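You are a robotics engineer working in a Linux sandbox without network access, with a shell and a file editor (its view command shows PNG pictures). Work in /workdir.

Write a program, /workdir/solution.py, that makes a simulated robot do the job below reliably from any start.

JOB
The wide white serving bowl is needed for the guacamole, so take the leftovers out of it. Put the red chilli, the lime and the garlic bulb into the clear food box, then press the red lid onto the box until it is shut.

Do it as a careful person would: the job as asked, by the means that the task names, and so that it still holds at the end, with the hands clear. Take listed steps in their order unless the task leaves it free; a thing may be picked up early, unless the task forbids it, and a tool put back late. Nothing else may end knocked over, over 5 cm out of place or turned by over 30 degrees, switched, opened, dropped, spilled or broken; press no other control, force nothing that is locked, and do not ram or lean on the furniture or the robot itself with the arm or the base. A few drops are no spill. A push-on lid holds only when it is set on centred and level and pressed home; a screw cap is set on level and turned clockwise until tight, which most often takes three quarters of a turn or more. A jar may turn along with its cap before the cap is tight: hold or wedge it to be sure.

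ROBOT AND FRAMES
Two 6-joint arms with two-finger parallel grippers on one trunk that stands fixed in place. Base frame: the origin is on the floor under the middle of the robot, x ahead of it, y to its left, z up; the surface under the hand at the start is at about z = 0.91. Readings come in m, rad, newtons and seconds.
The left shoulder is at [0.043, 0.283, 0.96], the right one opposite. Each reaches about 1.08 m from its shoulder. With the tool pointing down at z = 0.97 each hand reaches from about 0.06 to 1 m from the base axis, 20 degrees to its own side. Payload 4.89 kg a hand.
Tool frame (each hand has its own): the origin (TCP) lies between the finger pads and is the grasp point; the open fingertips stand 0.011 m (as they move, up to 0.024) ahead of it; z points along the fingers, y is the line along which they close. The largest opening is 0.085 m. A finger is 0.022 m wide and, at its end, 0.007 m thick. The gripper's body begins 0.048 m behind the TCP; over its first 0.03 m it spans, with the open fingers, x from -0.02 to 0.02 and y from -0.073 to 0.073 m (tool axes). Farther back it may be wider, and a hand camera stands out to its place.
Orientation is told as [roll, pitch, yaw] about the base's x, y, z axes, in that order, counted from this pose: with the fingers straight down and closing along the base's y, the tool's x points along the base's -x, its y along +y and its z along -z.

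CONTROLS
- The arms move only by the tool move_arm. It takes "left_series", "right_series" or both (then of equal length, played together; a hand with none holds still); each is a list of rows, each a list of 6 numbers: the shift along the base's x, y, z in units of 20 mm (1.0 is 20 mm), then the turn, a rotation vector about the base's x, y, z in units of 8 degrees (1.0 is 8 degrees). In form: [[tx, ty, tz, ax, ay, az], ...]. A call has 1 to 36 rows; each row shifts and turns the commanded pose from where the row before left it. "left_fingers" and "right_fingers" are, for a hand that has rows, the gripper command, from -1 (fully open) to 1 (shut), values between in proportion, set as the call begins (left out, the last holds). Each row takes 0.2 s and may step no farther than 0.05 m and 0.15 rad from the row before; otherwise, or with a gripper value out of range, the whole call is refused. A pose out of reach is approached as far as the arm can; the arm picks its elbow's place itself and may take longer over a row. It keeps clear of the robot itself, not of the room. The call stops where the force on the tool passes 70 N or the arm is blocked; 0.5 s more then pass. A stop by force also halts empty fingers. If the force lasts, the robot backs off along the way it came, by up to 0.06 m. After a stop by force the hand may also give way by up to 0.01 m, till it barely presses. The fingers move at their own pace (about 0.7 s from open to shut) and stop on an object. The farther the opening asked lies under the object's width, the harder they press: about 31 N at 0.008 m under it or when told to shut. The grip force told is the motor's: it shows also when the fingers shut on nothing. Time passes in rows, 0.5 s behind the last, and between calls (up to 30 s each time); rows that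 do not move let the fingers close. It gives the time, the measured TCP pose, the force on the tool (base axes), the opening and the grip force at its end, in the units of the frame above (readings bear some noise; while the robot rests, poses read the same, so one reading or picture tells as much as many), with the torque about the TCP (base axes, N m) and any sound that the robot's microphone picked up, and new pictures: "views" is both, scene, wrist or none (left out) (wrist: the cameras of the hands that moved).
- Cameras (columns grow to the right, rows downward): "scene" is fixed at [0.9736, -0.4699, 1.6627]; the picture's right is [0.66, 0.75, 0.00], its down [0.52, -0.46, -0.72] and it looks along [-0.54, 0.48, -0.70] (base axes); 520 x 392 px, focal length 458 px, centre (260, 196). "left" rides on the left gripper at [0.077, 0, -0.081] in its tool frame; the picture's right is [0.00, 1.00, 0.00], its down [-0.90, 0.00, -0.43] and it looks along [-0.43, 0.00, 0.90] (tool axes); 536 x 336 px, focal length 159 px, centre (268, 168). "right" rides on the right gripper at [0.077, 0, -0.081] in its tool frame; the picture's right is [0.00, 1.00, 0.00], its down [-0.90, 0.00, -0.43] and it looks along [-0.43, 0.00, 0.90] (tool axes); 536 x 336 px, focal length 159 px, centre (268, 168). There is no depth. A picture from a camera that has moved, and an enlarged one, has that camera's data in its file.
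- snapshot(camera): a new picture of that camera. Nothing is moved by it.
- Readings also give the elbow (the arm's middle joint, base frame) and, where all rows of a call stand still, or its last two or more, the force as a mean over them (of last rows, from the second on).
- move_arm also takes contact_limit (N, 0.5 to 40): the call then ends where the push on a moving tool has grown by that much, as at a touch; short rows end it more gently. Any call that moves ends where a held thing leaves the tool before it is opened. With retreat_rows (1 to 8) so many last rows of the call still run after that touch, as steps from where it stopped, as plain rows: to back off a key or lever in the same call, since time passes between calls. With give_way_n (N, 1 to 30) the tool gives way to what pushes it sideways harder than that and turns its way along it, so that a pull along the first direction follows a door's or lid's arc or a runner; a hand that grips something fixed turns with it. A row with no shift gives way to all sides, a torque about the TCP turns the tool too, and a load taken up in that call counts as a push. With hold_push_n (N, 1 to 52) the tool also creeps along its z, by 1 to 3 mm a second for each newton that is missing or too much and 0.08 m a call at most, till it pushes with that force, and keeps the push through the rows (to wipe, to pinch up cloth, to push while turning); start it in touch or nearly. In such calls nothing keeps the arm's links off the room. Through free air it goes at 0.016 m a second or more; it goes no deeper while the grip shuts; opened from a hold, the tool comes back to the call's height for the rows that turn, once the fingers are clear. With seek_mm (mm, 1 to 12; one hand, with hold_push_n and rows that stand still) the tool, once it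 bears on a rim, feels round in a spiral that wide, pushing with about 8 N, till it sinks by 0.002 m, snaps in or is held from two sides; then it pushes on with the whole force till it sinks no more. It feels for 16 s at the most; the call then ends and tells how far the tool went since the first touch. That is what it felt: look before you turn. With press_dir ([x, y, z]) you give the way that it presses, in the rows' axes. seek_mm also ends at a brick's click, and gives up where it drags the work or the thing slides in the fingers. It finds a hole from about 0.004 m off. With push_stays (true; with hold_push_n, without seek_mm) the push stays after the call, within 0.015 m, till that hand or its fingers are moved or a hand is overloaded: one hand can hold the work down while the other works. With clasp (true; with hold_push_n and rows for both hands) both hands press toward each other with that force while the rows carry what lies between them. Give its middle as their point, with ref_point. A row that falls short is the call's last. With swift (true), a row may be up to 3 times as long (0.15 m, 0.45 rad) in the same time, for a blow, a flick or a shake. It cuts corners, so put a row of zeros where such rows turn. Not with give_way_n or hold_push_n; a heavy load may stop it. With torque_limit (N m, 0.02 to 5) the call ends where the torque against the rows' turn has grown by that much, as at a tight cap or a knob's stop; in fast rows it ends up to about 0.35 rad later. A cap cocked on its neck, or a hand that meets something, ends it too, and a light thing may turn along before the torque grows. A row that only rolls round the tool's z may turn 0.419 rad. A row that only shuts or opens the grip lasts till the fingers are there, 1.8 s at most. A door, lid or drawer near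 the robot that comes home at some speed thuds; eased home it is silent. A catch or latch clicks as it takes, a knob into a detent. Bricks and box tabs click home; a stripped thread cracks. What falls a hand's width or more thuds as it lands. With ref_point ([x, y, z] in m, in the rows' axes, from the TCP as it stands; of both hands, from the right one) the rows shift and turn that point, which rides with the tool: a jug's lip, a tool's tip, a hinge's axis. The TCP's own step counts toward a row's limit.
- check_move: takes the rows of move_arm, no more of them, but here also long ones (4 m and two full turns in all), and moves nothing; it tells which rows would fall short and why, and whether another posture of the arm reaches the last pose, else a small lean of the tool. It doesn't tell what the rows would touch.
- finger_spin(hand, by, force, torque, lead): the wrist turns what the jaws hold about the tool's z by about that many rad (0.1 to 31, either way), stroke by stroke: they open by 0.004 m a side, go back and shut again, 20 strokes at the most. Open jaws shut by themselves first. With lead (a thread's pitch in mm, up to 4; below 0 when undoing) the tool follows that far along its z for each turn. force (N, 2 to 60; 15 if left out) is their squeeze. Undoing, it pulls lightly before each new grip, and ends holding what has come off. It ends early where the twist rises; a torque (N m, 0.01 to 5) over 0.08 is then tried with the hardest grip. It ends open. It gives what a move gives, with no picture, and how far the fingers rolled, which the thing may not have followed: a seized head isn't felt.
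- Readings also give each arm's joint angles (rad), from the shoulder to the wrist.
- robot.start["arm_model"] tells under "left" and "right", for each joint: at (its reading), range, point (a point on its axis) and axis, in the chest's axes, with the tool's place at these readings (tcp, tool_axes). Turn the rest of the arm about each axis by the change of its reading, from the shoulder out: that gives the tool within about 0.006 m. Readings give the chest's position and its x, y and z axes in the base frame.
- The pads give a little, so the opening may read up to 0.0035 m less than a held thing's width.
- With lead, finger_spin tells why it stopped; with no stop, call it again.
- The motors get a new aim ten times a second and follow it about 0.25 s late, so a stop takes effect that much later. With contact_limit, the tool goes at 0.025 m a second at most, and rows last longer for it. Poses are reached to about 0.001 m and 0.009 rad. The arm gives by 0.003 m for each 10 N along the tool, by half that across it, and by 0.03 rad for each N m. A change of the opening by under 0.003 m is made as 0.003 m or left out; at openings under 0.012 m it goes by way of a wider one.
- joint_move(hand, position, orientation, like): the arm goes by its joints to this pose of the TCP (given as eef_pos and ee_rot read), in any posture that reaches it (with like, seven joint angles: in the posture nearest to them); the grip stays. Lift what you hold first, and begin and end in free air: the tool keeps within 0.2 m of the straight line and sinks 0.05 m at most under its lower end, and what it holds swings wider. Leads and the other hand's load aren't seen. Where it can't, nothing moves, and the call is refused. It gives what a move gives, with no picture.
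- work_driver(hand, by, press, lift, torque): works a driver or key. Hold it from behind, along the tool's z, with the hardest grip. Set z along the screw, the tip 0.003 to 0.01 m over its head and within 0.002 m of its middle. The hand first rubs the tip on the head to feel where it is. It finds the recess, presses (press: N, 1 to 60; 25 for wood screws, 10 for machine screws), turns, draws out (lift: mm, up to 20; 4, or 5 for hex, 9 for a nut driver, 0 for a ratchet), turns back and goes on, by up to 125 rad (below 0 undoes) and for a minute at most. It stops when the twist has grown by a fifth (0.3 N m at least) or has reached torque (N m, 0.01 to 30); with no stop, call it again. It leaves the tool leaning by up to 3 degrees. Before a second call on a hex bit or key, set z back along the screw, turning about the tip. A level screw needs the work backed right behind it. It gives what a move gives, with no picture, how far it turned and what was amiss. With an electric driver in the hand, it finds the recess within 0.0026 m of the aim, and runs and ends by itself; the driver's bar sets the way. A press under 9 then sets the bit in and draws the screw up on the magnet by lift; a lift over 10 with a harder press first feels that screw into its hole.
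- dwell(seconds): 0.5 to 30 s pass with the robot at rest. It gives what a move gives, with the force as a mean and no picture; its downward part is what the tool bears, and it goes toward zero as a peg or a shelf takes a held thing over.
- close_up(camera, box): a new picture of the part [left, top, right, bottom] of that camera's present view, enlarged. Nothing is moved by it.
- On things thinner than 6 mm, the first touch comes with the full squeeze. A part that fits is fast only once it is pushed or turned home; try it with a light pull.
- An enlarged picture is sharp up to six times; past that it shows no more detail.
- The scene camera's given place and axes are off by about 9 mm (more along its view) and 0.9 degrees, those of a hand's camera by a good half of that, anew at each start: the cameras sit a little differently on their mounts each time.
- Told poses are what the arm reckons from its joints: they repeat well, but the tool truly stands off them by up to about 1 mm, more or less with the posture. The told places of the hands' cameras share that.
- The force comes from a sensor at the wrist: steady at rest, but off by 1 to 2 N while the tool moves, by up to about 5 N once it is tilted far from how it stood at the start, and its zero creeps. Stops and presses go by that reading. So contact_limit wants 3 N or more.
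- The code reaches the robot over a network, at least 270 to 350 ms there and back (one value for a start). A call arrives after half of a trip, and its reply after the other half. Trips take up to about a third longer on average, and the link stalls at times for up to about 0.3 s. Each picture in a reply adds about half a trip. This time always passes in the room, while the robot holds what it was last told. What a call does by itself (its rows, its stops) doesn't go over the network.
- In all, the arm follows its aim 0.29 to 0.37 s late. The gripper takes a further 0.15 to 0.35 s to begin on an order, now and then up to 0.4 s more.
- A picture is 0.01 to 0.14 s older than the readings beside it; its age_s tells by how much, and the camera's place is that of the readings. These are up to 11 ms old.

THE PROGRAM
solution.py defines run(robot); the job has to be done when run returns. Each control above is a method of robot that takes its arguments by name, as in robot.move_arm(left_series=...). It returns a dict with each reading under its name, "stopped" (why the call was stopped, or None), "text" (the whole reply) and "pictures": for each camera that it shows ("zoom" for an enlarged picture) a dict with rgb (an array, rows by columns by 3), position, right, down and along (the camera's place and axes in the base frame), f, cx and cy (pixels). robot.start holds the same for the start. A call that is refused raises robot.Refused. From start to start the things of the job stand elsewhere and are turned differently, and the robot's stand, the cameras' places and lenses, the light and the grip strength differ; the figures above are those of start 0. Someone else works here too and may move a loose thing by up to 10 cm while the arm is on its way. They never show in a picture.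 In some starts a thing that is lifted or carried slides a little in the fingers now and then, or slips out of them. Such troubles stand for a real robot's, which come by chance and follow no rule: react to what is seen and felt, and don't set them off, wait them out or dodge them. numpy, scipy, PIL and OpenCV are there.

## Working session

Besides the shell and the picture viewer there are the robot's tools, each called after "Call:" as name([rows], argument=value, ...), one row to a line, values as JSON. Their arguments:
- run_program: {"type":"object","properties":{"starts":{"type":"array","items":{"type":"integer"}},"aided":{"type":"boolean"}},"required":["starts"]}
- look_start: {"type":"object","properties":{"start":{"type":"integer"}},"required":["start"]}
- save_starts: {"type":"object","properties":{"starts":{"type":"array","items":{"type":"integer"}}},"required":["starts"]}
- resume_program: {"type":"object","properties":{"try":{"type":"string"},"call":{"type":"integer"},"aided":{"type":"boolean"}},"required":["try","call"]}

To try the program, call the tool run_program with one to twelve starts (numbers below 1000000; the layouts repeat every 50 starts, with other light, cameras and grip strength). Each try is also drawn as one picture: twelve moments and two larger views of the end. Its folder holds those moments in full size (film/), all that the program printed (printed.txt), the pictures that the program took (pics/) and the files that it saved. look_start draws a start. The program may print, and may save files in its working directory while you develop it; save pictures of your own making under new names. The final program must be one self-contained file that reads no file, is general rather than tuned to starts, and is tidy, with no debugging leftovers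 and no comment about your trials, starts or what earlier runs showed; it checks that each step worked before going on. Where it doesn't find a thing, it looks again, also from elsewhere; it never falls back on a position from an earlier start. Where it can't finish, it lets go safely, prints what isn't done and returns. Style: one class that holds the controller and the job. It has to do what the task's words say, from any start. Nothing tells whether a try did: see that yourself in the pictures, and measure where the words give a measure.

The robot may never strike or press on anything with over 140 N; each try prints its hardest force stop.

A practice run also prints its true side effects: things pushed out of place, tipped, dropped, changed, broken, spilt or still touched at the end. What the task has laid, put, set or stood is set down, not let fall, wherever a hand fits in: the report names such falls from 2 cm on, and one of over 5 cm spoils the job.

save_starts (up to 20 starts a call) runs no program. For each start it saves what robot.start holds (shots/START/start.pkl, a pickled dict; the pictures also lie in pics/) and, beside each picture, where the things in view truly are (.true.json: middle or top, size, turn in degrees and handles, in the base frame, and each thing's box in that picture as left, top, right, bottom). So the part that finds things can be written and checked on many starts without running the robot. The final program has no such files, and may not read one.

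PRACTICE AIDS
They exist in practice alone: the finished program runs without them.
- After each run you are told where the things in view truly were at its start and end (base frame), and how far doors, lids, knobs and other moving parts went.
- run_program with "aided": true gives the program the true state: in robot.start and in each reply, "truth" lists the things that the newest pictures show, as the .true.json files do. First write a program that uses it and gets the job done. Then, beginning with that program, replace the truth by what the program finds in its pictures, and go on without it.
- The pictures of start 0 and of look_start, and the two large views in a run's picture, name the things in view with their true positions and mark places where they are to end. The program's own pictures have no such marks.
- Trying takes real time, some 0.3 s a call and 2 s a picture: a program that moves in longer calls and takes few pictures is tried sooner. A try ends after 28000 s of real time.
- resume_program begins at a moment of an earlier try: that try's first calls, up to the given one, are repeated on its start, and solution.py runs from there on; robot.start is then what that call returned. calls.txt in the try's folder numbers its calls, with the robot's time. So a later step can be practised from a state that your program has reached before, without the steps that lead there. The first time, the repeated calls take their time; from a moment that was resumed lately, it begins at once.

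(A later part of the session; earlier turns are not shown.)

```bash
cd /workdir && ls && wc -l main.py && sed -n 1,380p main.py
```

```text
__pycache__
dev
ed.py
lg.sh
m.py
main.py
mk.sh
mont.py
pics
runs
shots
solution.py
start0
tab.py
v
1080 main.py
"""Moves a chilli, a lime and a garlic bulb from a bowl into a clear box and presses its lid on.

Lengths are in metres and angles in radians; places are in the robot's base frame.
"""
from itertools import combinations, product
from types import SimpleNamespace as Record

import cv2
import numpy as np
from scipy.ndimage import binary_fill_holes
from scipy.optimize import least_squares
from scipy.spatial.transform import Rotation

UP = np.array([0.0, 0.0, 1.0])
COUNTER = 0.91
WORK_AREA = (0.30, 1.00, -0.62, 0.58)

# The robot.
SIDE = {"left": 1, "right": -1}
TOOL_DOWN = np.diag([-1.0, 1.0, -1.0])
ROW_SHIFT, ROW_TURN, MAX_ROWS = 0.02, np.radians(8), 36
ARM_SPAN, WRIST_ASIDE, WRIST_LINK, TOOL_LENGTH = 0.803, 0.134, 0.1, 0.242
MAX_OPENING, FINGER_STEP, GRIP_STIFFNESS = 0.085, 0.0031, 2400
TIP_AHEAD = ([0, 0.017, 0.034, 0.051, 0.068, 0.085], [0.0246, 0.0249, 0.0237, 0.0212, 0.0176, 0.0119])
FINGER_THICKNESS = ([0, 0.003, 0.007, 0.03, 0.046, 0.062], [0.0075, 0.0075, 0.013, 0.018, 0.031, 0.037])
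CAMERA_ON_TOOL = np.array([0.077, 0.0, -0.081])
CLEAR_SIGHT = CAMERA_ON_TOOL - (0.02, 0, 0)
FINGER_HALF_WIDTH = 0.011

# Things with a rounded rectangle for an outline: its half length, half width and corner radius,
# the height of the thing's origin, and the (inset, height) of the edges that form its silhouette.
SHAPES = {
    "box": Record(outline=(0.081, 0.045, 0.025), z=COUNTER + 0.058, levels=[(0, 0)]),
    "bowl": Record(outline=(0.124, 0.124, 0.124), z=COUNTER + 0.099, levels=[(0, 0)]),
    "lid": Record(outline=(0.0848, 0.0488, 0.030), z=COUNTER, levels=[(0, 0), (0, 0.013), (0.001, 0.0155), (0.003, 0.017)]),
}
# The inside of each vessel from floor to rim, as (distance outward from its outline, height).
INSIDES = {
    "box": np.array([(-0.045, 0.004), (-0.013, 0.004), (-0.0058, 0.061)]) + (0, COUNTER),
    "bowl": np.array([(-0.124, 0.0077), (-0.074, 0.0077), (-0.065, 0.0125), (-0.056, 0.019), (-0.046, 0.029),
                      (-0.026, 0.053), (-0.016, 0.068), (-0.003, 0.1)]) + (0, COUNTER),
}
BOX_FLOOR, BOX_RIM, BOWL_RIM = INSIDES["box"][0, 1], INSIDES["box"][-1, 1], INSIDES["bowl"][-1, 1]
LID_PANEL, LID_GRIP, LID_RIM_WIDTH = 0.013, 0.0432, 0.012
LID_SHUT = BOX_RIM - 0.010

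# Each food is a chain of balls: (place along its axis, bow to the side, radius). The chilli's stem is at the high end.
CHILLI = np.array([(-0.06, -0.008, 0.0012), (-0.042, -0.001, 0.0033), (-0.026, 0.0032, 0.0048), (-0.008, 0.006, 0.0065),
                   (0.014, 0.0043, 0.0081), (0.028, 0.0015, 0.0078), (0.036, -0.0015, 0.0085), (0.048, -0.001, 0.002), (0.06, -0.001, 0.0015)])
FOODS = {
    "chilli": np.column_stack([np.interp(np.linspace(-0.06, 0.06, 31), CHILLI[:, 0], column) for column in CHILLI.T]),
    "lime": np.array([(-0.008, 0, 0.0208), (-0.004, 0, 0.0232), (0, 0, 0.024), (0.004, 0, 0.0232), (0.008, 0, 0.0208)]),
    "garlic bulb": np.array([(0, 0, 0.026)]),
}
RADIUS = {name: chain[:, 2].max() for name, chain in FOODS.items()}
HALF_LENGTH = {name: chain[-1, 0] + chain[-1, 2] for name, chain in FOODS.items()}
CHILLI_RED_END, CHILLI_FLATNESS, GARLIC_NECK = 0.03, 0.36, 0.003
FOOD_PIXEL = 0.0007
APPROACH, GRASP_ROOM, RELEASE_GAP = 0.1, 0.005, 0.009
GRIP_FORCE = {"chilli": 5.5, "lime": 8, "garlic bulb": 8}

# Poses (x, y to the hand's own side, height over the counter, yaw) from which the cameras are calibrated, and spare ones.
LOOKOUTS = (((0.56, 0.24, 0.26, -1.4), (0.52, 0.20, 0.19, 0), (0.56, 0.24, 0.21, 1.4)),
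            ((0.50, 0.34, 0.22, 0.7), (0.60, 0.30, 0.24, -0.7), (0.48, 0.24, 0.17, -1.6)))


class LeftoverPacker:
    """Controller, perception and job."""

    def __init__(self, robot):
        self.robot = robot
        self.reading = robot.start
        self.heard = ""
        self.aim = {hand: self.pose(hand) for hand in SIDE}
        chest = np.array(robot.start["chest position"])
        self.base = {hand: chest + robot.start["arm_model"][hand]["point"][0] for hand in SIDE}
        self.mount = {camera: np.zeros(6) for camera in SIDE}
        self.camera_axes = {hand: self.pose(hand)[1].T @ self.view(hand, robot.start["pictures"][hand]).axes for hand in SIDE}
        self.tone = {}
        self.things = {}
        self.foods = {}
        self.held = None
        self.undone = [*FOODS, "lid"]

    # ------------------------------------------------------------------ geometry

    @staticmethod
    def turn(vector):
        return Rotation.from_rotvec(vector).as_matrix()

    @staticmethod
    def turn_between(start, end):
        return Rotation.from_matrix(end @ start.T).as_rotvec()

    @staticmethod
    def unit(vectors):
        return vectors / np.maximum(np.linalg.norm(vectors, axis=-1, keepdims=True), 1e-9)

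    @staticmethod
    def heading(vector):
        return np.arctan2(vector[1], vector[0])

    def attitude(self, yaw, tilt=(0, 0, 0)):
        """Tool axes: fingers down, turned by yaw, then leaned by a level rotation vector."""
        return self.turn(np.array(tilt, float)) @ self.turn(yaw * UP) @ TOOL_DOWN

    def yaw_and_tilt(self, hand, position, axes):
        """The inverse of attitude, with the yaw counted within the range of the last joint."""
        tilt = self.unit(np.cross(UP, -axes[:, 2])) * np.arccos(np.clip(-axes[2, 2], -1, 1))
        yaw = self.heading((self.turn(-tilt) @ axes @ TOOL_DOWN)[:, 0])
        middle = self.middle_yaw(hand, position)
        return middle + (yaw - middle + np.pi) % (2 * np.pi) - np.pi, tilt

    def middle_yaw(self, hand, position):
        """The direction in which the arm points when its wrist is over this place."""
        out = position - self.base[hand]
        return self.heading(out) + SIDE[hand] * np.arcsin(min(1, WRIST_ASIDE / np.hypot(out[0], out[1])))

    def reaches(self, hand, position, axes):
        wrist = position - TOOL_LENGTH * axes[:, 2]
        middle = self.middle_yaw(hand, wrist)
        aside = np.array([-np.sin(middle), np.cos(middle), 0])
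        forearm_end = wrist + SIDE[hand] * WRIST_ASIDE * aside - WRIST_LINK * self.unit(np.cross(axes[:, 2], aside))
        span = np.linalg.norm(forearm_end - self.base[hand])
        return 0.2 < span < ARM_SPAN and axes[:2, 0] @ [np.cos(middle), np.sin(middle)] < 0.85

    def leaning_pose(self, hand, point, yaw, offset=np.zeros(3)):
        """The most upright pose in reach that puts the tool point `offset` at `point`."""
        middle = self.middle_yaw(hand, point)
        for lean in np.radians(np.arange(0, 41, 4)):
            axes = self.attitude(yaw, lean * np.array([np.sin(middle), -np.cos(middle), 0]))
            if self.reaches(hand, point - axes @ offset, axes):
                break
        return point - axes @ offset, axes

    @staticmethod
    def outline(half_length, half_width, radius, spacing=0.003):
        """Points round a rounded rectangle and their outward normals."""
        points, normals = [], []
        core = np.array([half_length, half_width]) - radius
        corners = core * [(1, 1), (-1, 1), (-1, -1), (1, -1), (1, 1)]
        for k in range(4):
            count = round(radius * np.pi / 2 / spacing)
            for angle in (k + (np.arange(count) + 0.5) / count) * np.pi / 2:
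                normals.append((np.cos(angle), np.sin(angle), 0))
                points.append((*corners[k], 0))
            count = round(np.linalg.norm(corners[k + 1] - corners[k]) / spacing)
            for step in range(count):
                normals.append((-np.sin(k * np.pi / 2), np.cos(k * np.pi / 2), 0))
                points.append((*(corners[k] + (corners[k + 1] - corners[k]) * (step + 0.5) / count), 0))
        return np.array(points) + radius * np.array(normals), np.array(normals)

    def outward(self, name, points):
        """How far points lie outside a thing's outline, seen from above."""
        half_length, half_width, radius = SHAPES[name].outline
        thing = self.things[name]
        over = np.abs(((points - thing.position) @ thing.axes)[..., :2]) - (half_length - radius, half_width - radius)
        return np.linalg.norm(np.maximum(over, 0), axis=-1) + np.minimum(over.max(-1), 0) - radius

    def vessel_at(self, point):
        return next((name for name in INSIDES if name in self.things and self.outward(name, point) < -0.006), None)

    def resting_height(self, name, point):
        """The height of a food's middle when it lies at this place."""
        radius, vessel = RADIUS[name], self.vessel_at(point)
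        if vessel != "bowl":
            return radius + (BOX_FLOOR if vessel else COUNTER)
        across = np.linspace(-radius, radius, 21)
        return (np.interp(self.outward("bowl", point) + across, *INSIDES["bowl"].T) + np.sqrt(np.maximum(radius ** 2 - across ** 2, 0))).max()

    @staticmethod
    def balls(name, food):
        return food.centre + FOODS[name][:, :2] @ [food.axis, food.bow], FOODS[name][:, 2]

    @staticmethod
    def carried(food, position, axes):
        """A food's pose, given in a frame, in the base frame."""
        return Record(centre=position + axes @ food.centre, axis=axes @ food.axis, bow=axes @ food.bow)

    @staticmethod
    def within(food, position, axes):
        """The inverse of carried."""
        return Record(centre=(food.centre - position) @ axes, axis=food.axis @ axes, bow=food.bow @ axes)

    @staticmethod
    def tip_ahead(opening):
        return np.interp(opening, *TIP_AHEAD)

    def hand_points(self, opening):
        """Points on the surface of the fingers, their links, the gripper's body and the camera, in the tool frame."""
        tip, points = self.tip_ahead(opening), []
        for side, x in product((-1, 1), (-1, 0, 1)):
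            for back in np.arange(0, 0.063, 0.005):
                points.append((x * 0.009, side * (opening / 2 + np.interp(back, *FINGER_THICKNESS)), tip - back))
            for back, out, half in ((0, 0, 0.011), (0, 0.007, 0.011), (0.015, 0.007, 0.011), (0.03, 0.007, 0.011),
                                    (0.042, 0.012, 0.0195), (0.056, 0.012, 0.0195)):
                points.append((x * half, side * (opening / 2 + out), tip - back))
            points += [(x * 0.01, side * 0.069, -0.07), (x * 0.037, side * 0.025, -0.08)]
            points.append(CAMERA_ON_TOOL + (x * 0.024, side * 0.024, 0.012))
        return np.array(points)

    def clearance(self, points, vessel, ignore=None):
        """Distance of points from the counter, the vessels and the foods; the work is done inside `vessel`."""
        height = points[..., 2]
        gap = height - COUNTER
        for name, profile in INSIDES.items():
            outward = self.outward(name, points)
            if name == vessel:
                along = self.unit(np.diff(profile, axis=0))
                free = ((height[..., None] - profile[:-1, 1]) * along[:, 0] - (outward[..., None] - profile[:-1, 0]) * along[:, 1]).min(-1)
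            else:
                free = outward
            gap = np.minimum(gap, np.maximum(free, height - profile[-1, 1]))
        return np.minimum(gap, self.food_clearance(points, ignore))

    def food_clearance(self, points, ignore):
        gap = np.full(points.shape[:-1], np.inf)
        for name, food in self.foods.items():
            if name != ignore:
                centres, radii = self.balls(name, food)
                for centre, radius in zip(centres[::2], radii[::2]):
                    gap = np.minimum(gap, np.linalg.norm(points - centre, axis=-1) - radius - GARLIC_NECK * (name == "garlic bulb"))
        return gap

    # ------------------------------------------------------------------ motion

    def pose(self, hand):
        axes = Rotation.from_euler("xyz", self.reading[hand + "_ee_rot"]).as_matrix() @ TOOL_DOWN
        return np.array(self.reading[hand + "_eef_pos"]), axes

    def opening(self, hand):
        return self.reading[hand + "_width"]

    def grip_force(self, hand):
        return self.reading[hand + "_finger_force"]

    def path(self, hand, goals, step):
        """Poses, one for each row, from the commanded pose through the goals."""
        poses = [self.aim[hand]]
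        for position, axes in goals:
            start = poses[-1][0]
            yaw0, tilt0 = self.yaw_and_tilt(hand, *poses[-1])
            yaw1, tilt1 = self.yaw_and_tilt(hand, position, axes)
            angle = abs(yaw1 - yaw0) + np.linalg.norm(tilt1 - tilt0)
            count = int(max(np.linalg.norm(position - start) / step, angle / 0.14)) + 1
            for part in np.arange(1, count + 1) / count:
                poses.append((start + part * (position - start), self.attitude(yaw0 + part * (yaw1 - yaw0), tilt0 + part * (tilt1 - tilt0))))
        return poses

    def play(self, paths, **options):
        """Runs the hands along their paths together; tells whether they came to the end."""
        length = max(len(poses) for poses in paths.values())
        paths = {hand: poses + poses[-1:] * (length - len(poses)) for hand, poses in paths.items()}
        for first in range(0, length - 1, MAX_ROWS):
            parts = {hand: poses[first:first + MAX_ROWS + 1] for hand, poses in paths.items()}
            series = {hand + "_series": [[*((b[0] - a[0]) / ROW_SHIFT).tolist(), *(self.turn_between(a[1], b[1]) / ROW_TURN).tolist()]
                                         for a, b in zip(poses, poses[1:])] for hand, poses in parts.items()}
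            self.reading = self.robot.move_arm(**series, **options)
            self.heard += " ".join(line for line in self.reading["text"].splitlines() if line.startswith("heard"))
            arrived = [self.follow_aim(hand, poses) for hand, poses in parts.items()]
            if self.reading["stopped"] or not all(arrived):
                return False
        return True

    def follow_aim(self, hand, poses):
        """Keeps track of the commanded pose, which after a stop lies as far along the path as the tool got."""
        position, axes = self.pose(hand)
        aim = poses[-1]
        if self.reading["stopped"]:
            k = min(range(len(poses) - 1), key=lambda k: np.linalg.norm(poses[k][0] + poses[k + 1][0] - 2 * position))
            way = self.unit(poses[k + 1][0] - poses[k][0])
            aim = (poses[k][0] + way * (way @ (position - poses[k][0])), poses[k + 1][1])
        near = np.linalg.norm(aim[0] - position) < 0.004 and np.linalg.norm(self.turn_between(aim[1], axes)) < 0.025
        self.aim[hand] = aim if near else (position, axes)
        return near

    def move(self, hand, *goals, step=0.04, opening=None, touch=None):
        """Moves through the goals; with `touch` it ends at a contact of that force."""
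        options = {} if touch is None else {"contact_limit": touch}
        if opening is not None:
            options[hand + "_fingers"] = float(np.clip(1 - 2 * opening / MAX_OPENING, -1, 1))
        return self.play({hand: self.path(hand, goals, step)}, **options)

    def shift(self, hand, offset, **options):
        return self.move(hand, (self.aim[hand][0] + offset, self.aim[hand][1]), **options)

    def set_fingers(self, hand, opening):
        self.move(hand, self.aim[hand], opening=opening)

    def settle(self, hand, position, axes):
        """Goes to a pose and trims away what the measured pose is off."""
        self.move(hand, (position, axes), step=0.015)
        for _ in range(3):
            now = self.pose(hand)
            if np.linalg.norm(now[0] - position) + 0.08 * np.linalg.norm(self.turn_between(now[1], axes)) < 0.0008:
                break
            self.aim[hand] = ((now[0] + position) / 2, self.turn(self.turn_between(now[1], axes) / 2) @ now[1])
            self.move(hand, (position, axes))

    def travel(self, hand, position, axes, **options):
        """Goes to a pose by a way on which the hand and its load pass over everything."""
        self.make_room(hand, position)
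        goals, height = [], BOWL_RIM + (0.045 if self.held is None else 0.07)
        if np.linalg.norm((position - self.aim[hand][0])[:2]) > 0.03 or np.linalg.norm(self.turn_between(axes, self.aim[hand][1])) > 0.3:
            for place, turned in (self.aim[hand], (position, axes)):
                raised = np.append(place[:2], max(place[2], height))
                upright = self.reaches(hand, raised, turned)
                goals.append((raised, turned) if upright else self.leaning_pose(hand, raised, self.yaw_and_tilt(hand, place, turned)[0]))
        return self.move(hand, *goals, (position, axes), **options)

    def parking(self, hand):
        return np.array([0.42, SIDE[hand] * 0.56, COUNTER + 0.28]), self.attitude(0)

    def park(self, hand):
        position, axes = self.aim[hand]
        if np.linalg.norm(position - self.parking(hand)[0]) > 0.02:
            raised = np.append(position[:2], max(position[2], BOWL_RIM + 0.07))
            self.move(hand, self.leaning_pose(hand, raised, self.yaw_and_tilt(hand, position, axes)[0]), self.parking(hand), step=0.045)

    def make_room(self, hand, position):
        """Parks the other hand if it stands near where this one is going."""
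        other = "left" if hand == "right" else "right"
        if SIDE[other] * (self.aim[other][0][1] - position[1]) < 0.45:
            self.park(other)

    def handiest(self, point, preferred):
        """The preferred hand, unless only the other one can work upright at this place."""
        upright = [hand for hand in SIDE if self.reaches(hand, point, self.attitude(self.middle_yaw(hand, point)))]
        if preferred in upright:
            return preferred
        return upright[0] if upright else min(SIDE, key=lambda hand: np.linalg.norm(point - self.base[hand]))

    # ------------------------------------------------------------------ cameras

    def view(self, camera, picture, mount=None):
        """A picture with its camera's pose, corrected for the error of the mount."""
        mount = self.mount[camera] if mount is None else mount
        axes = Rotation.from_matrix(np.column_stack([picture["right"], picture["down"], picture["along"]])).as_matrix()
        return Record(camera=camera, rgb=picture["rgb"], f=picture["f"], centre=np.array([picture["cx"], picture["cy"]]),
                      origin=picture["position"] + axes @ mount[:3], axes=axes @ self.turn(mount[3:]))

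    @staticmethod
    def project(view, points):
        local = (points - view.origin) @ view.axes
        return view.centre + view.f * local[..., :2] / np.maximum(local[..., 2:], 1e-3)

    def rays(self, view, pixels):
        flat = (pixels - view.centre) / view.f
        return self.unit(np.concatenate([flat, np.ones_like(flat[..., :1])], -1) @ view.axes.T)

    def on_plane(self, view, pixels, height):
        rays = self.rays(view, pixels)
        return view.origin + rays * (height - view.origin[2]) / rays[..., 2:]

    @staticmethod
    def sample(image, pixels):
        pixels = (pixels - 0.5).astype(np.float32)
        return cv2.remap(image, pixels[..., 0], pixels[..., 1], cv2.INTER_LINEAR)

    @staticmethod
    def grid(area, spacing, height):
        x, y = np.meshgrid(np.arange(*area[:2], spacing), np.arange(*area[2:], spacing), indexing="ij")
        return np.stack([x, y, np.full_like(x, height)], -1)

    @staticmethod
    def colours(rgb, blur):
        """Redness, yellowness and brightness as logarithms, which shade leaves the first two of unchanged."""
        logs = np.log(cv2.GaussianBlur(rgb.astype(np.float32), (0, 0), blur) + 6)
        return logs[..., 0] - logs[..., 1], logs[..., :2].mean(-1) - logs[..., 2], logs.mean(-1)

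    def snapshot(self, hand):
        return self.robot.snapshot(camera=hand)["pictures"][hand]

    def close_up(self, hand, point, radius):
        """An enlarged view of what lies within `radius` of a point."""
        whole = self.robot.start["pictures"][hand]
        size = np.array(whole["rgb"].shape[1::-1])
        position, axes = self.pose(hand)
        camera = Record(origin=position + axes @ CAMERA_ON_TOOL, axes=axes @ self.camera_axes[hand], f=whole["f"], centre=size / 2)
        pixels = self.project(camera, point + self.outline(radius, radius, radius, 0.02)[0])
```

```bash
cd /workdir && sed -n 380,720p main.py
```

```text
        pixels = self.project(camera, point + self.outline(radius, radius, radius, 0.02)[0])
        low, high = np.clip(pixels.min(0), 0, size), np.clip(pixels.max(0), 0, size)
        half = size / 2 * np.clip(((high - low) / size).max(), 1 / 6, 1)
        middle = np.clip((low + high) / 2, half, size - half)
        if half[0] > 0.42 * size[0]:
            return self.view(hand, self.snapshot(hand))
        reply = self.robot.close_up(camera=hand, box=[*(middle - half).tolist(), *(middle + half).tolist()])
        return self.view(hand, reply["pictures"]["zoom"])

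    def look_down(self, hand, point, height, yaw=None, **options):
        """Brings the hand's camera over a point, by the least turn and lean that the arm's reach allows."""
        point = np.append(point[:2], height)
        now = self.yaw_and_tilt(hand, *self.aim[hand])[0]
        middle = self.middle_yaw(hand, point)
        yaws = [np.clip(now, middle - 2.3, middle + 2.3) if yaw is None else yaw, *(middle + np.linspace(-2.3, 2.3, 11))]
        poses = [self.leaning_pose(hand, point, choice, CLEAR_SIGHT) for choice in yaws]
        costs = [abs(choice - yaws[0]) + 8 * np.arccos(min(1, -axes[2, 2])) for choice, (_, axes) in zip(yaws, poses)]
        return self.travel(hand, *poses[int(np.argmin(costs))], **options)

    def counter_texture(self, view, grid):
        """The fine pattern of the bare counter, seen from straight above, and where it is to be seen."""
        rgb = self.sample(view.rgb.astype(np.float32), self.project(view, grid))
        red, yellow, bright = self.colours(rgb, 1.5)
        tone = self.tone[view.camera]
        bare = (abs(red - tone.red) < 0.09) & (abs(yellow - tone.yellow) < 0.19) & (bright > tone.bright - 0.55)
        bare = cv2.erode(bare.astype(np.float32), np.ones((7, 7)))
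        grey = np.log(rgb + 6).mean(-1)
        level = cv2.GaussianBlur(grey * bare, (0, 0), 4) / (cv2.GaussianBlur(bare, (0, 0), 4) + 1e-4)
        return np.clip(cv2.GaussianBlur(grey, (0, 0), 0.8) - level, -0.08, 0.08) * bare, bare

    @staticmethod
    def match_patches(first, second, reach, half=14):
        """Rows of (cell in the first texture, matching cell in the second), to a fraction of a cell."""
        covered, edge, pairs = cv2.blur(first[1] * second[1], (2 * half + 1,) * 2), half + reach, []
        for i, j in product(*(range(edge, size - edge, half) for size in covered.shape)):
            if covered[i, j] < 0.9:
                continue
            fit = cv2.matchTemplate(second[0][i - edge:i + edge + 1, j - edge:j + edge + 1],
                                    first[0][i - half:i + half + 1, j - half:j + half + 1], cv2.TM_CCOEFF_NORMED)
            a, b = np.unravel_index(fit.argmax(), fit.shape)
            if fit[a, b] < 0.55 or not (0 < a < 2 * reach and 0 < b < 2 * reach):
                continue
            before, after = fit[[a - 1, a], [b, b - 1]], fit[[a + 1, a], [b, b + 1]]
            bend = 2 * fit[a, b] - before - after
            if bend.min() > 0.03:
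                pairs.append([(i, j), (i + a - reach, j + b - reach) + (after - before) / bend / 2])
        return np.array(pairs).reshape(-1, 2, 2)

    def calibrate(self, hand, pictures):
        """Finds how the camera sits on its mount, so that the counter's pattern coincides in all pictures."""
        x, y, _ = np.mean([picture["position"] for picture in pictures], 0)
        spacing = 0.0015
        grid = self.grid((x - 0.25, x + 0.4, y - 0.35, y + 0.35), spacing, COUNTER)
        views = [self.view(hand, picture) for picture in pictures]
        red, yellow, bright = self.colours(np.vstack([self.sample(view.rgb, self.project(view, grid)) for view in views]), 1.5)
        beige = (bright > 3.9) & (yellow > np.percentile(yellow[bright > 3.9], 60) - 0.15) & (red < 0.4)
        self.tone[hand] = Record(red=np.median(red[beige]), yellow=np.median(yellow[beige]), bright=np.median(bright[beige]))
        for reach, scale in ((15, 0.001), (4, 0.0004), (3, 0.0003)):
            views = [self.view(hand, picture) for picture in pictures]
            textures = [self.counter_texture(view, grid) for view in views]
            links = []
            for a, b in combinations(range(len(views)), 2):
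                points = grid[0, 0] + np.pad(self.match_patches(textures[a], textures[b], reach) * spacing, ((0, 0), (0, 0), (0, 1)))
                links.append((a, self.project(views[a], points[:, 0]), b, self.project(views[b], points[:, 1])))

            def misfit(mount):
                seen = [self.view(hand, picture, mount) for picture in pictures]
                gaps = [self.on_plane(seen[a], at_a, COUNTER) - self.on_plane(seen[b], at_b, COUNTER) for a, at_a, b, at_b in links]
                return np.append(np.vstack(gaps)[:, :2], 0.02 * mount)

            for loss in ("soft_l1", "cauchy"):
                result = least_squares(misfit, self.mount[hand], loss=loss, f_scale=scale, x_scale=0.01)
                self.mount[hand] = result.x
        return len(result.fun) > 400 and np.median(abs(result.fun)) < 0.0006

    # ------------------------------------------------------------------ finding the box, the bowl and the lid

    def contrast(self, name, view):
        """An image that rises where one leaves the thing, and where that image can be trusted."""
        red, yellow, bright = self.colours(view.rgb, 0.7)
        tone = self.tone[view.camera]
        if name == "lid":
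            rgb = cv2.GaussianBlur(view.rgb.astype(np.float32), (0, 0), 0.6)
            image, usable = (rgb[..., 1] - rgb[..., 0]) / (rgb.sum(-1) + 15) * 0.8, rgb.max(-1) > 0.3 * np.exp(tone.bright)
        else:
            image, usable = yellow, (bright > tone.bright - 1.1) & (red < tone.red + 0.42) & (red > tone.red - 0.25)
        return image, cv2.erode(usable.astype(np.float32), np.ones((3, 3)))

    def search(self, name, views, area, height=None):
        """The place and turn within `area` where the thing's outline best meets the edges in the views."""
        spacing, shape = 0.003, SHAPES[name]
        points, normals = self.outline(*shape.outline)
        half = int(np.abs(points).max() * 1.15 / spacing) + 1
        height = shape.z if height is None else height
        grid = self.grid(np.array(area) + half * spacing * np.array([-1, 1, -1, 1]), spacing, height + shape.levels[-1][1] / 2)
        field, count = 0, 0
        for view in views:
            image, usable = (self.sample(layer, self.project(view, grid)) for layer in self.contrast(name, view))
            usable = cv2.erode((usable > 0.99).astype(np.float32), np.ones((3, 3)))
            slope = np.stack(np.gradient(cv2.GaussianBlur(image, (0, 0), 0.8)), -1)
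            field = field + slope / np.sqrt((slope ** 2).sum(-1, keepdims=True) + 0.012 ** 2) * usable[..., None]
            count = count + usable
        field /= np.maximum(count, max(1, len(views) / 3))[..., None]
        best = Record(score=-1)
        for yaw in np.radians([0] if name == "bowl" else np.arange(0, 180, 4)):
            axes = self.turn(yaw * UP)
            kernel = np.zeros((2 * half + 1, 2 * half + 1, 2), np.float32)
            np.add.at(kernel, tuple(np.round((points @ axes.T)[:, :2].T / spacing).astype(int) + half), (normals @ axes.T)[:, :2] / len(points))
            scores = sum(cv2.filter2D(field[..., k], -1, kernel[..., k]) for k in (0, 1))[half:-half, half:-half]
            i, j = np.unravel_index(scores.argmax(), scores.shape)
            if scores[i, j] > best.score:
                best = Record(score=scores[i, j], position=np.append(grid[i + half, j + half, :2], height), axes=axes)
        return best

    def trace_edges(self, name, view, layers, position, axes, reach):
        """Looks for the thing's edge across its expected silhouette."""
        points, normals = self.outline(*SHAPES[name].outline)
        levels = np.stack([points - inset * normals + height * UP for inset, height in SHAPES[name].levels])
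        sights = self.unit(levels @ axes.T + position - view.origin)
        outward, tangent = normals @ axes.T, np.cross(UP, normals) @ axes.T
        across = np.cross(tangent, sights[0])
        across *= np.sign((across * outward).sum(-1, keepdims=True))
        model = levels[(sights * across).sum(-1).argmax(0), np.arange(len(points))]
        world = model @ axes.T + position
        pixels = self.project(view, world)
        along = self.project(view, world + 0.001 * tangent) - pixels
        normal = self.unit(along[:, ::-1] * (1, -1))
        normal *= np.sign((normal * (self.project(view, world + 0.001 * across) - pixels)).sum(-1, keepdims=True))
        scale = np.linalg.norm(world - view.origin, axis=1) / view.f
        width = round(2 * max(1.5, 0.0007 / np.median(scale)))
        span = int(2 * max(reach / np.median(scale), 2)) + width
        steps = np.arange(-span, span + 1) / 2
        lines = pixels[:, None] + steps[:, None] * normal[:, None]
        profile = np.mean([self.sample(layers[0], lines + k * along[:, None]) for k in np.linspace(-1, 1, 5)], 0)
        usable = cv2.erode((self.sample(layers[1], lines) > 0.99).astype(np.uint8), np.ones((1, 2 * width + 1))) > 0
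        usable[:, :width] = usable[:, -width:] = False
        rise = np.where(usable, cv2.filter2D(profile, -1, np.sign(np.arange(-width, width + 1.0))[None] / width), -1)
        peak = np.clip(rise.argmax(1), 1, len(steps) - 2)
        before, top, after = (rise[np.arange(len(points)), peak + k] for k in (-1, 0, 1))
        found = (top > 0.045) & (before > -1) & (after > -1)
        offset = steps[peak] + (after - before) / np.maximum(2 * top - before - after, 1e-6) / 4
        return Record(view=view, model=model[found], pixels=(pixels + offset[:, None] * normal)[found], normal=normal[found],
                      scale=scale[found], facing=normals[found], in_sight=usable[:, span].sum())

    def fit_outline(self, name, views, start, free=(0, 1, 5), stiffness=0.02):
        """Refines a pose on the silhouette, in the `free` ones of its three shifts and three turns."""
        layers = [self.contrast(name, view) for view in views]
        free, change = list(free), np.zeros(len(free))

        def moved(values):
            full = np.zeros(6)
            full[free] = values
            return start.position + full[:3], self.turn(full[3:]) @ start.axes

        def misfit(values):
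            position, axes = moved(values)
            gaps = [((edge.pixels - self.project(edge.view, edge.model @ axes.T + position)) * edge.normal).sum(-1) * edge.scale for edge in edges]
            return np.concatenate([*gaps, values * stiffness])

        for reach in (0.008, 0.005, 0.003, 0.0015):
            edges = [self.trace_edges(name, view, layer, *moved(change), reach) for view, layer in zip(views, layers)]
            result = least_squares(misfit, change, loss="cauchy", f_scale=reach / 5, x_scale=0.01)
            change = result.x
        facing = np.vstack([edge.facing for edge in edges])[abs(result.fun[:-len(free)]) < (0.002 if name == "bowl" else 0.001), :2]
        share = len(facing) / max(1, sum(edge.in_sight for edge in edges))
        position, axes = moved(change)
        return Record(position=position, axes=axes, sure=share > 0.55 and len(facing) > 50 and np.linalg.eigvalsh(facing.T @ facing)[0] > 10)

    def measure(self, name, view, radius=0.05):
        """Updates a thing's pose if the view shows it within `radius` of where it was."""
        x, y, _ = self.things[name].position
        found = self.fit_outline(name, [view], self.search(name, [view], (x - radius, x + radius, y - radius, y + radius)))
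        if found.sure:
            self.update(name, found)
        return found.sure

    def update(self, name, found):
        """Notes a new pose, with the same end ahead as before; what lies in a vessel goes with it."""
        old = self.things.get(name)
        if old is not None:
            if old.axes[:, 0] @ found.axes[:, 0] < 0:
                found.axes = found.axes @ self.turn(np.pi * UP)
            for key, food in self.foods.items():
                if self.vessel_at(food.centre) == name:
                    self.foods[key] = self.carried(self.within(food, old.position, old.axes), found.position, found.axes)
        self.things[name] = found

    def survey(self, hands, first=None):
        """Yields views of the whole counter from one place after another."""
        places = [(0.55, 0.0), (0.55, 0.27), (0.55, -0.27), (0.75, 0.2), (0.75, -0.2), (0.42, 0.15), (0.42, -0.15), (0.6, 0.48), (0.6, -0.48)]
        for x, y in places if first is None else [first[:2], *places]:
            hand = "left" if y >= 0 else "right"
            if hand not in hands:
                hand = hands[0]
                if SIDE[hand] * y < -0.3:
                    continue
            self.look_down(hand, np.array([x, y]), COUNTER + 0.32, yaw=0)
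            yield self.view(hand, self.snapshot(hand))

    def locate(self, name, hand, hands=tuple(SIDE)):
        """Measures a thing from above, looking round for it if it is not where it was; gives the view."""
        others = self.survey(hands)
        while True:
            for _ in range(2 if name in self.things else 0):
                self.look_down(hand, self.things[name].position, max(SHAPES[name].z + 0.18, BOWL_RIM + 0.13))
                view = self.close_up(hand, self.things[name].position, SHAPES[name].outline[0] + 0.02)
                if self.measure(name, view):
                    return view
                if not self.relocate(name, self.view(hand, self.snapshot(hand))):
                    break
            if not any(self.relocate(name, view) for view in others):
                raise RuntimeError(f"the {name} was not found")

    def relocate(self, name, view):
        found = self.search(name, [view], WORK_AREA)
        found = self.fit_outline(name, [view], found) if found.score > 0.3 else Record(sure=False)
        if found.sure:
            self.update(name, found)
        return found.sure

    # ------------------------------------------------------------------ finding the foods

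    def facing_view(self, view, point, radius):
        """The view redrawn as if aimed straight at a point, at a fixed scale there."""
        along = self.unit(point - view.origin)
        right = self.unit(np.cross(view.axes[:, 1], along))
        half = int(radius / FOOD_PIXEL)
        aimed = Record(camera=view.camera, origin=view.origin, axes=np.column_stack([right, np.cross(along, right), along]),
                       f=np.linalg.norm(point - view.origin) / FOOD_PIXEL, centre=np.array([half, half], float))
        pixels = np.stack(np.meshgrid(*[np.arange(2 * half) + 0.5] * 2), -1)
        aimed.rgb = self.sample(view.rgb, self.project(view, view.origin + self.rays(aimed, pixels)))
        return aimed

    def food_blobs(self, name, view, in_bowl):
        """Outlines of the patches that have the food's colour, and a mask of what may hide a part of them."""
        tone = self.tone[view.camera]
        red, yellow, bright = (layer - level for layer, level in zip(self.colours(view.rgb, 1.0), (tone.red, tone.yellow, tone.bright)))
        masks = {"chilli": red > 0.5, "lime": (red < -0.1) & (0.5 * yellow - 0.75 * red > 0.08)}
        hiding = bright < -1.5
        for other, mask in masks.items():
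            hiding = (hiding & ~mask) if other == name else (hiding | mask)
        if name not in masks:
            hiding |= (red < -0.2) | (bright < -1.2)
            return self.round_patches(red if in_bowl else -yellow / 4, hiding), hiding
        mask = binary_fill_holes(masks[name]).astype(np.uint8)
        mask = cv2.morphologyEx(mask, cv2.MORPH_OPEN, self.disc(3 if name == "chilli" else 21))
        contours = cv2.findContours(mask, cv2.RETR_EXTERNAL, cv2.CHAIN_APPROX_NONE)[0]
        return [contour[:, 0] for contour in contours if 0.0004 < cv2.contourArea(contour) * FOOD_PIXEL ** 2 < 0.0045], hiding

    @staticmethod
    def disc(size):
        return cv2.getStructuringElement(cv2.MORPH_ELLIPSE, (size, size))

    def round_patches(self, layer, hiding):
        """Outlines of the patches of the garlic's size in which a layer is higher than round about."""
        usable = cv2.erode((~hiding).astype(np.float32), self.disc(5))
        layer = cv2.GaussianBlur(layer * usable, (0, 0), 2) / (cv2.GaussianBlur(usable, (0, 0), 2) + 1e-4)
        radius = RADIUS["garlic bulb"] / FOOD_PIXEL
        span = np.arange(-int(1.45 * radius), int(1.45 * radius) + 1)
        distance = np.hypot(*np.meshgrid(span, span)) / radius
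        means = []
        for zone, least in ((distance < 0.85, 0.5), ((distance > 1.12) & (distance < 1.45), 0.25)):
            share, total = (cv2.filter2D(image, -1, zone / zone.sum(), borderType=cv2.BORDER_CONSTANT) for image in (usable, layer * usable))
            means.append(np.where(share > least, total / (share + 1e-6), np.nan))
        score = np.nan_to_num(means[0] - means[1])
        rows, columns = np.indices(score.shape)
        outlines = []
        while score.max() > 0.012 and len(outlines) < 3:
            i, j = np.unravel_index(score.argmax(), score.shape)
            distance = np.hypot(rows - i, columns - j) / radius
            mask = (layer > (means[0][i, j] + means[1][i, j]) / 2) & (usable > 0) & (distance < 1.4)
            contours = cv2.findContours(cv2.morphologyEx(mask.astype(np.uint8), cv2.MORPH_OPEN, self.disc(15)), cv2.RETR_EXTERNAL, cv2.CHAIN_APPROX_NONE)[0]
            outlines += [contour[:, 0] for contour in sorted(contours, key=cv2.contourArea)[-1:]]
            score[distance < 1.2] = 0
        return outlines

    def fit_food(self, name, origin, rays, free, start, held):
        """Fits the food's balls to rays along its outline, of which the `free` ones graze it and the others may hit it.

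        The food is taken to rest on what is under it or, if it is held, to be near `start`.
        """
        shown = FOODS[name][:, 0] <= CHILLI_RED_END
        side = self.unit(np.cross(UP, start.axis))

        def placed(values):
            return Record(centre=values[:3], axis=self.unit(start.axis + values[3] * side + values[4] * UP), bow=start.bow + values[5] * side)

        def gaps(food):
            centres, radii = self.balls(name, food)
            if name == "chilli":
                radii = radii * (1 - CHILLI_FLATNESS * min(1, (np.cross(food.bow, rays[0]) ** 2).sum()))
            distances = (np.linalg.norm(np.cross(centres[shown] - origin, rays[:, None]), axis=-1) - radii[shown]).min(1)
            return np.where(free, distances, np.maximum(distances, 0))

        def misfit(values):
            food = placed(values)
            if held:
                prior = [*(0.6 * (food.centre - start.centre)), *(0.01 * (food.axis - start.axis))]
            else:
                prior = [food.centre[2] - self.resting_height(name, food.centre), 0.025 * food.axis[2], 1e-4 * values[3]]
            prior += [0.0003 * values[5], 0.02 * max(0, np.linalg.norm(food.bow) - 1.1)]
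            distances = gaps(food)
            return np.append(np.sign(distances) * 0.0015 * np.sqrt(np.log1p((distances / 0.0015) ** 2)), 1.2 * np.array(prior))

        food = placed(least_squares(misfit, np.append(start.centre, [0, 0, 0]), x_scale=[0.01, 0.01, 0.01, 0.3, 0.3, 1], max_nfev=40).x)
        food.error = np.minimum(abs(gaps(food)), 0.005).sum() / free.sum()
        return food

    def spot(self, name, view, point, radius, held=None):
        """The food's pose if the view shows it within `radius` of a point, else None."""
        view = self.facing_view(view, point, radius + HALF_LENGTH[name] + 0.02)
        in_bowl = self.vessel_at(point) == "bowl"
        outlines, hiding = self.food_blobs(name, view, in_bowl)
        hiding = cv2.dilate(hiding.astype(np.uint8), self.disc(11)) > 0
        found = []
        for outline in outlines:
            pixels = outline[np.linspace(0, len(outline) - 1, 90).astype(int)]
            free = ~hiding[pixels[:, 1], pixels[:, 0]]
            if free.mean() < max(0.3, 70 / len(outline)):
                continue
            flat = self.on_plane(view, pixels + 0.5, point[2])
            flat = self.on_plane(view, pixels + 0.5, self.resting_height(name, flat.mean(0)))
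            axis = np.linalg.svd(flat - flat.mean(0), full_matrices=False)[2][0]
            bows = (-0.6, 0.6) if name == "chilli" else (0,)
            starts = [Record(centre=flat.mean(0) + 0.008 * way, axis=way, bow=bow * np.cross(UP, way)) for way in (axis, -axis) for bow in bows]
            for start in starts if held is None else [held]:
                found.append(self.fit_food(name, view.origin, self.rays(view, pixels + 0.5), free, start, held is not None))
        found = [food for food in found if food.error < 0.0024 and np.linalg.norm((food.centre - point)[:2]) < radius]
        if held is None:
            found = [food for food in found if (self.vessel_at(food.centre) == "bowl") == in_bowl
                     and -0.008 < food.centre[2] - self.resting_height(name, food.centre) < 0.05]
        return min(found, key=lambda food: food.error, default=None)

    def note_foods(self, vessel, hand):
        """Notes the foods that the camera sees in a vessel."""
        middle = np.append(self.things[vessel].position[:2], COUNTER + 0.025)
        view = self.close_up(hand, middle, 0.095)
        seen = {name: self.spot(name, view, middle, 0.085) for name in FOODS if self.held is None or name != self.held.name}
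        seen = {name: food for name, food in seen.items() if food is not None and self.vessel_at(food.centre) == vessel}
        self.foods.update(seen)
        return seen
```

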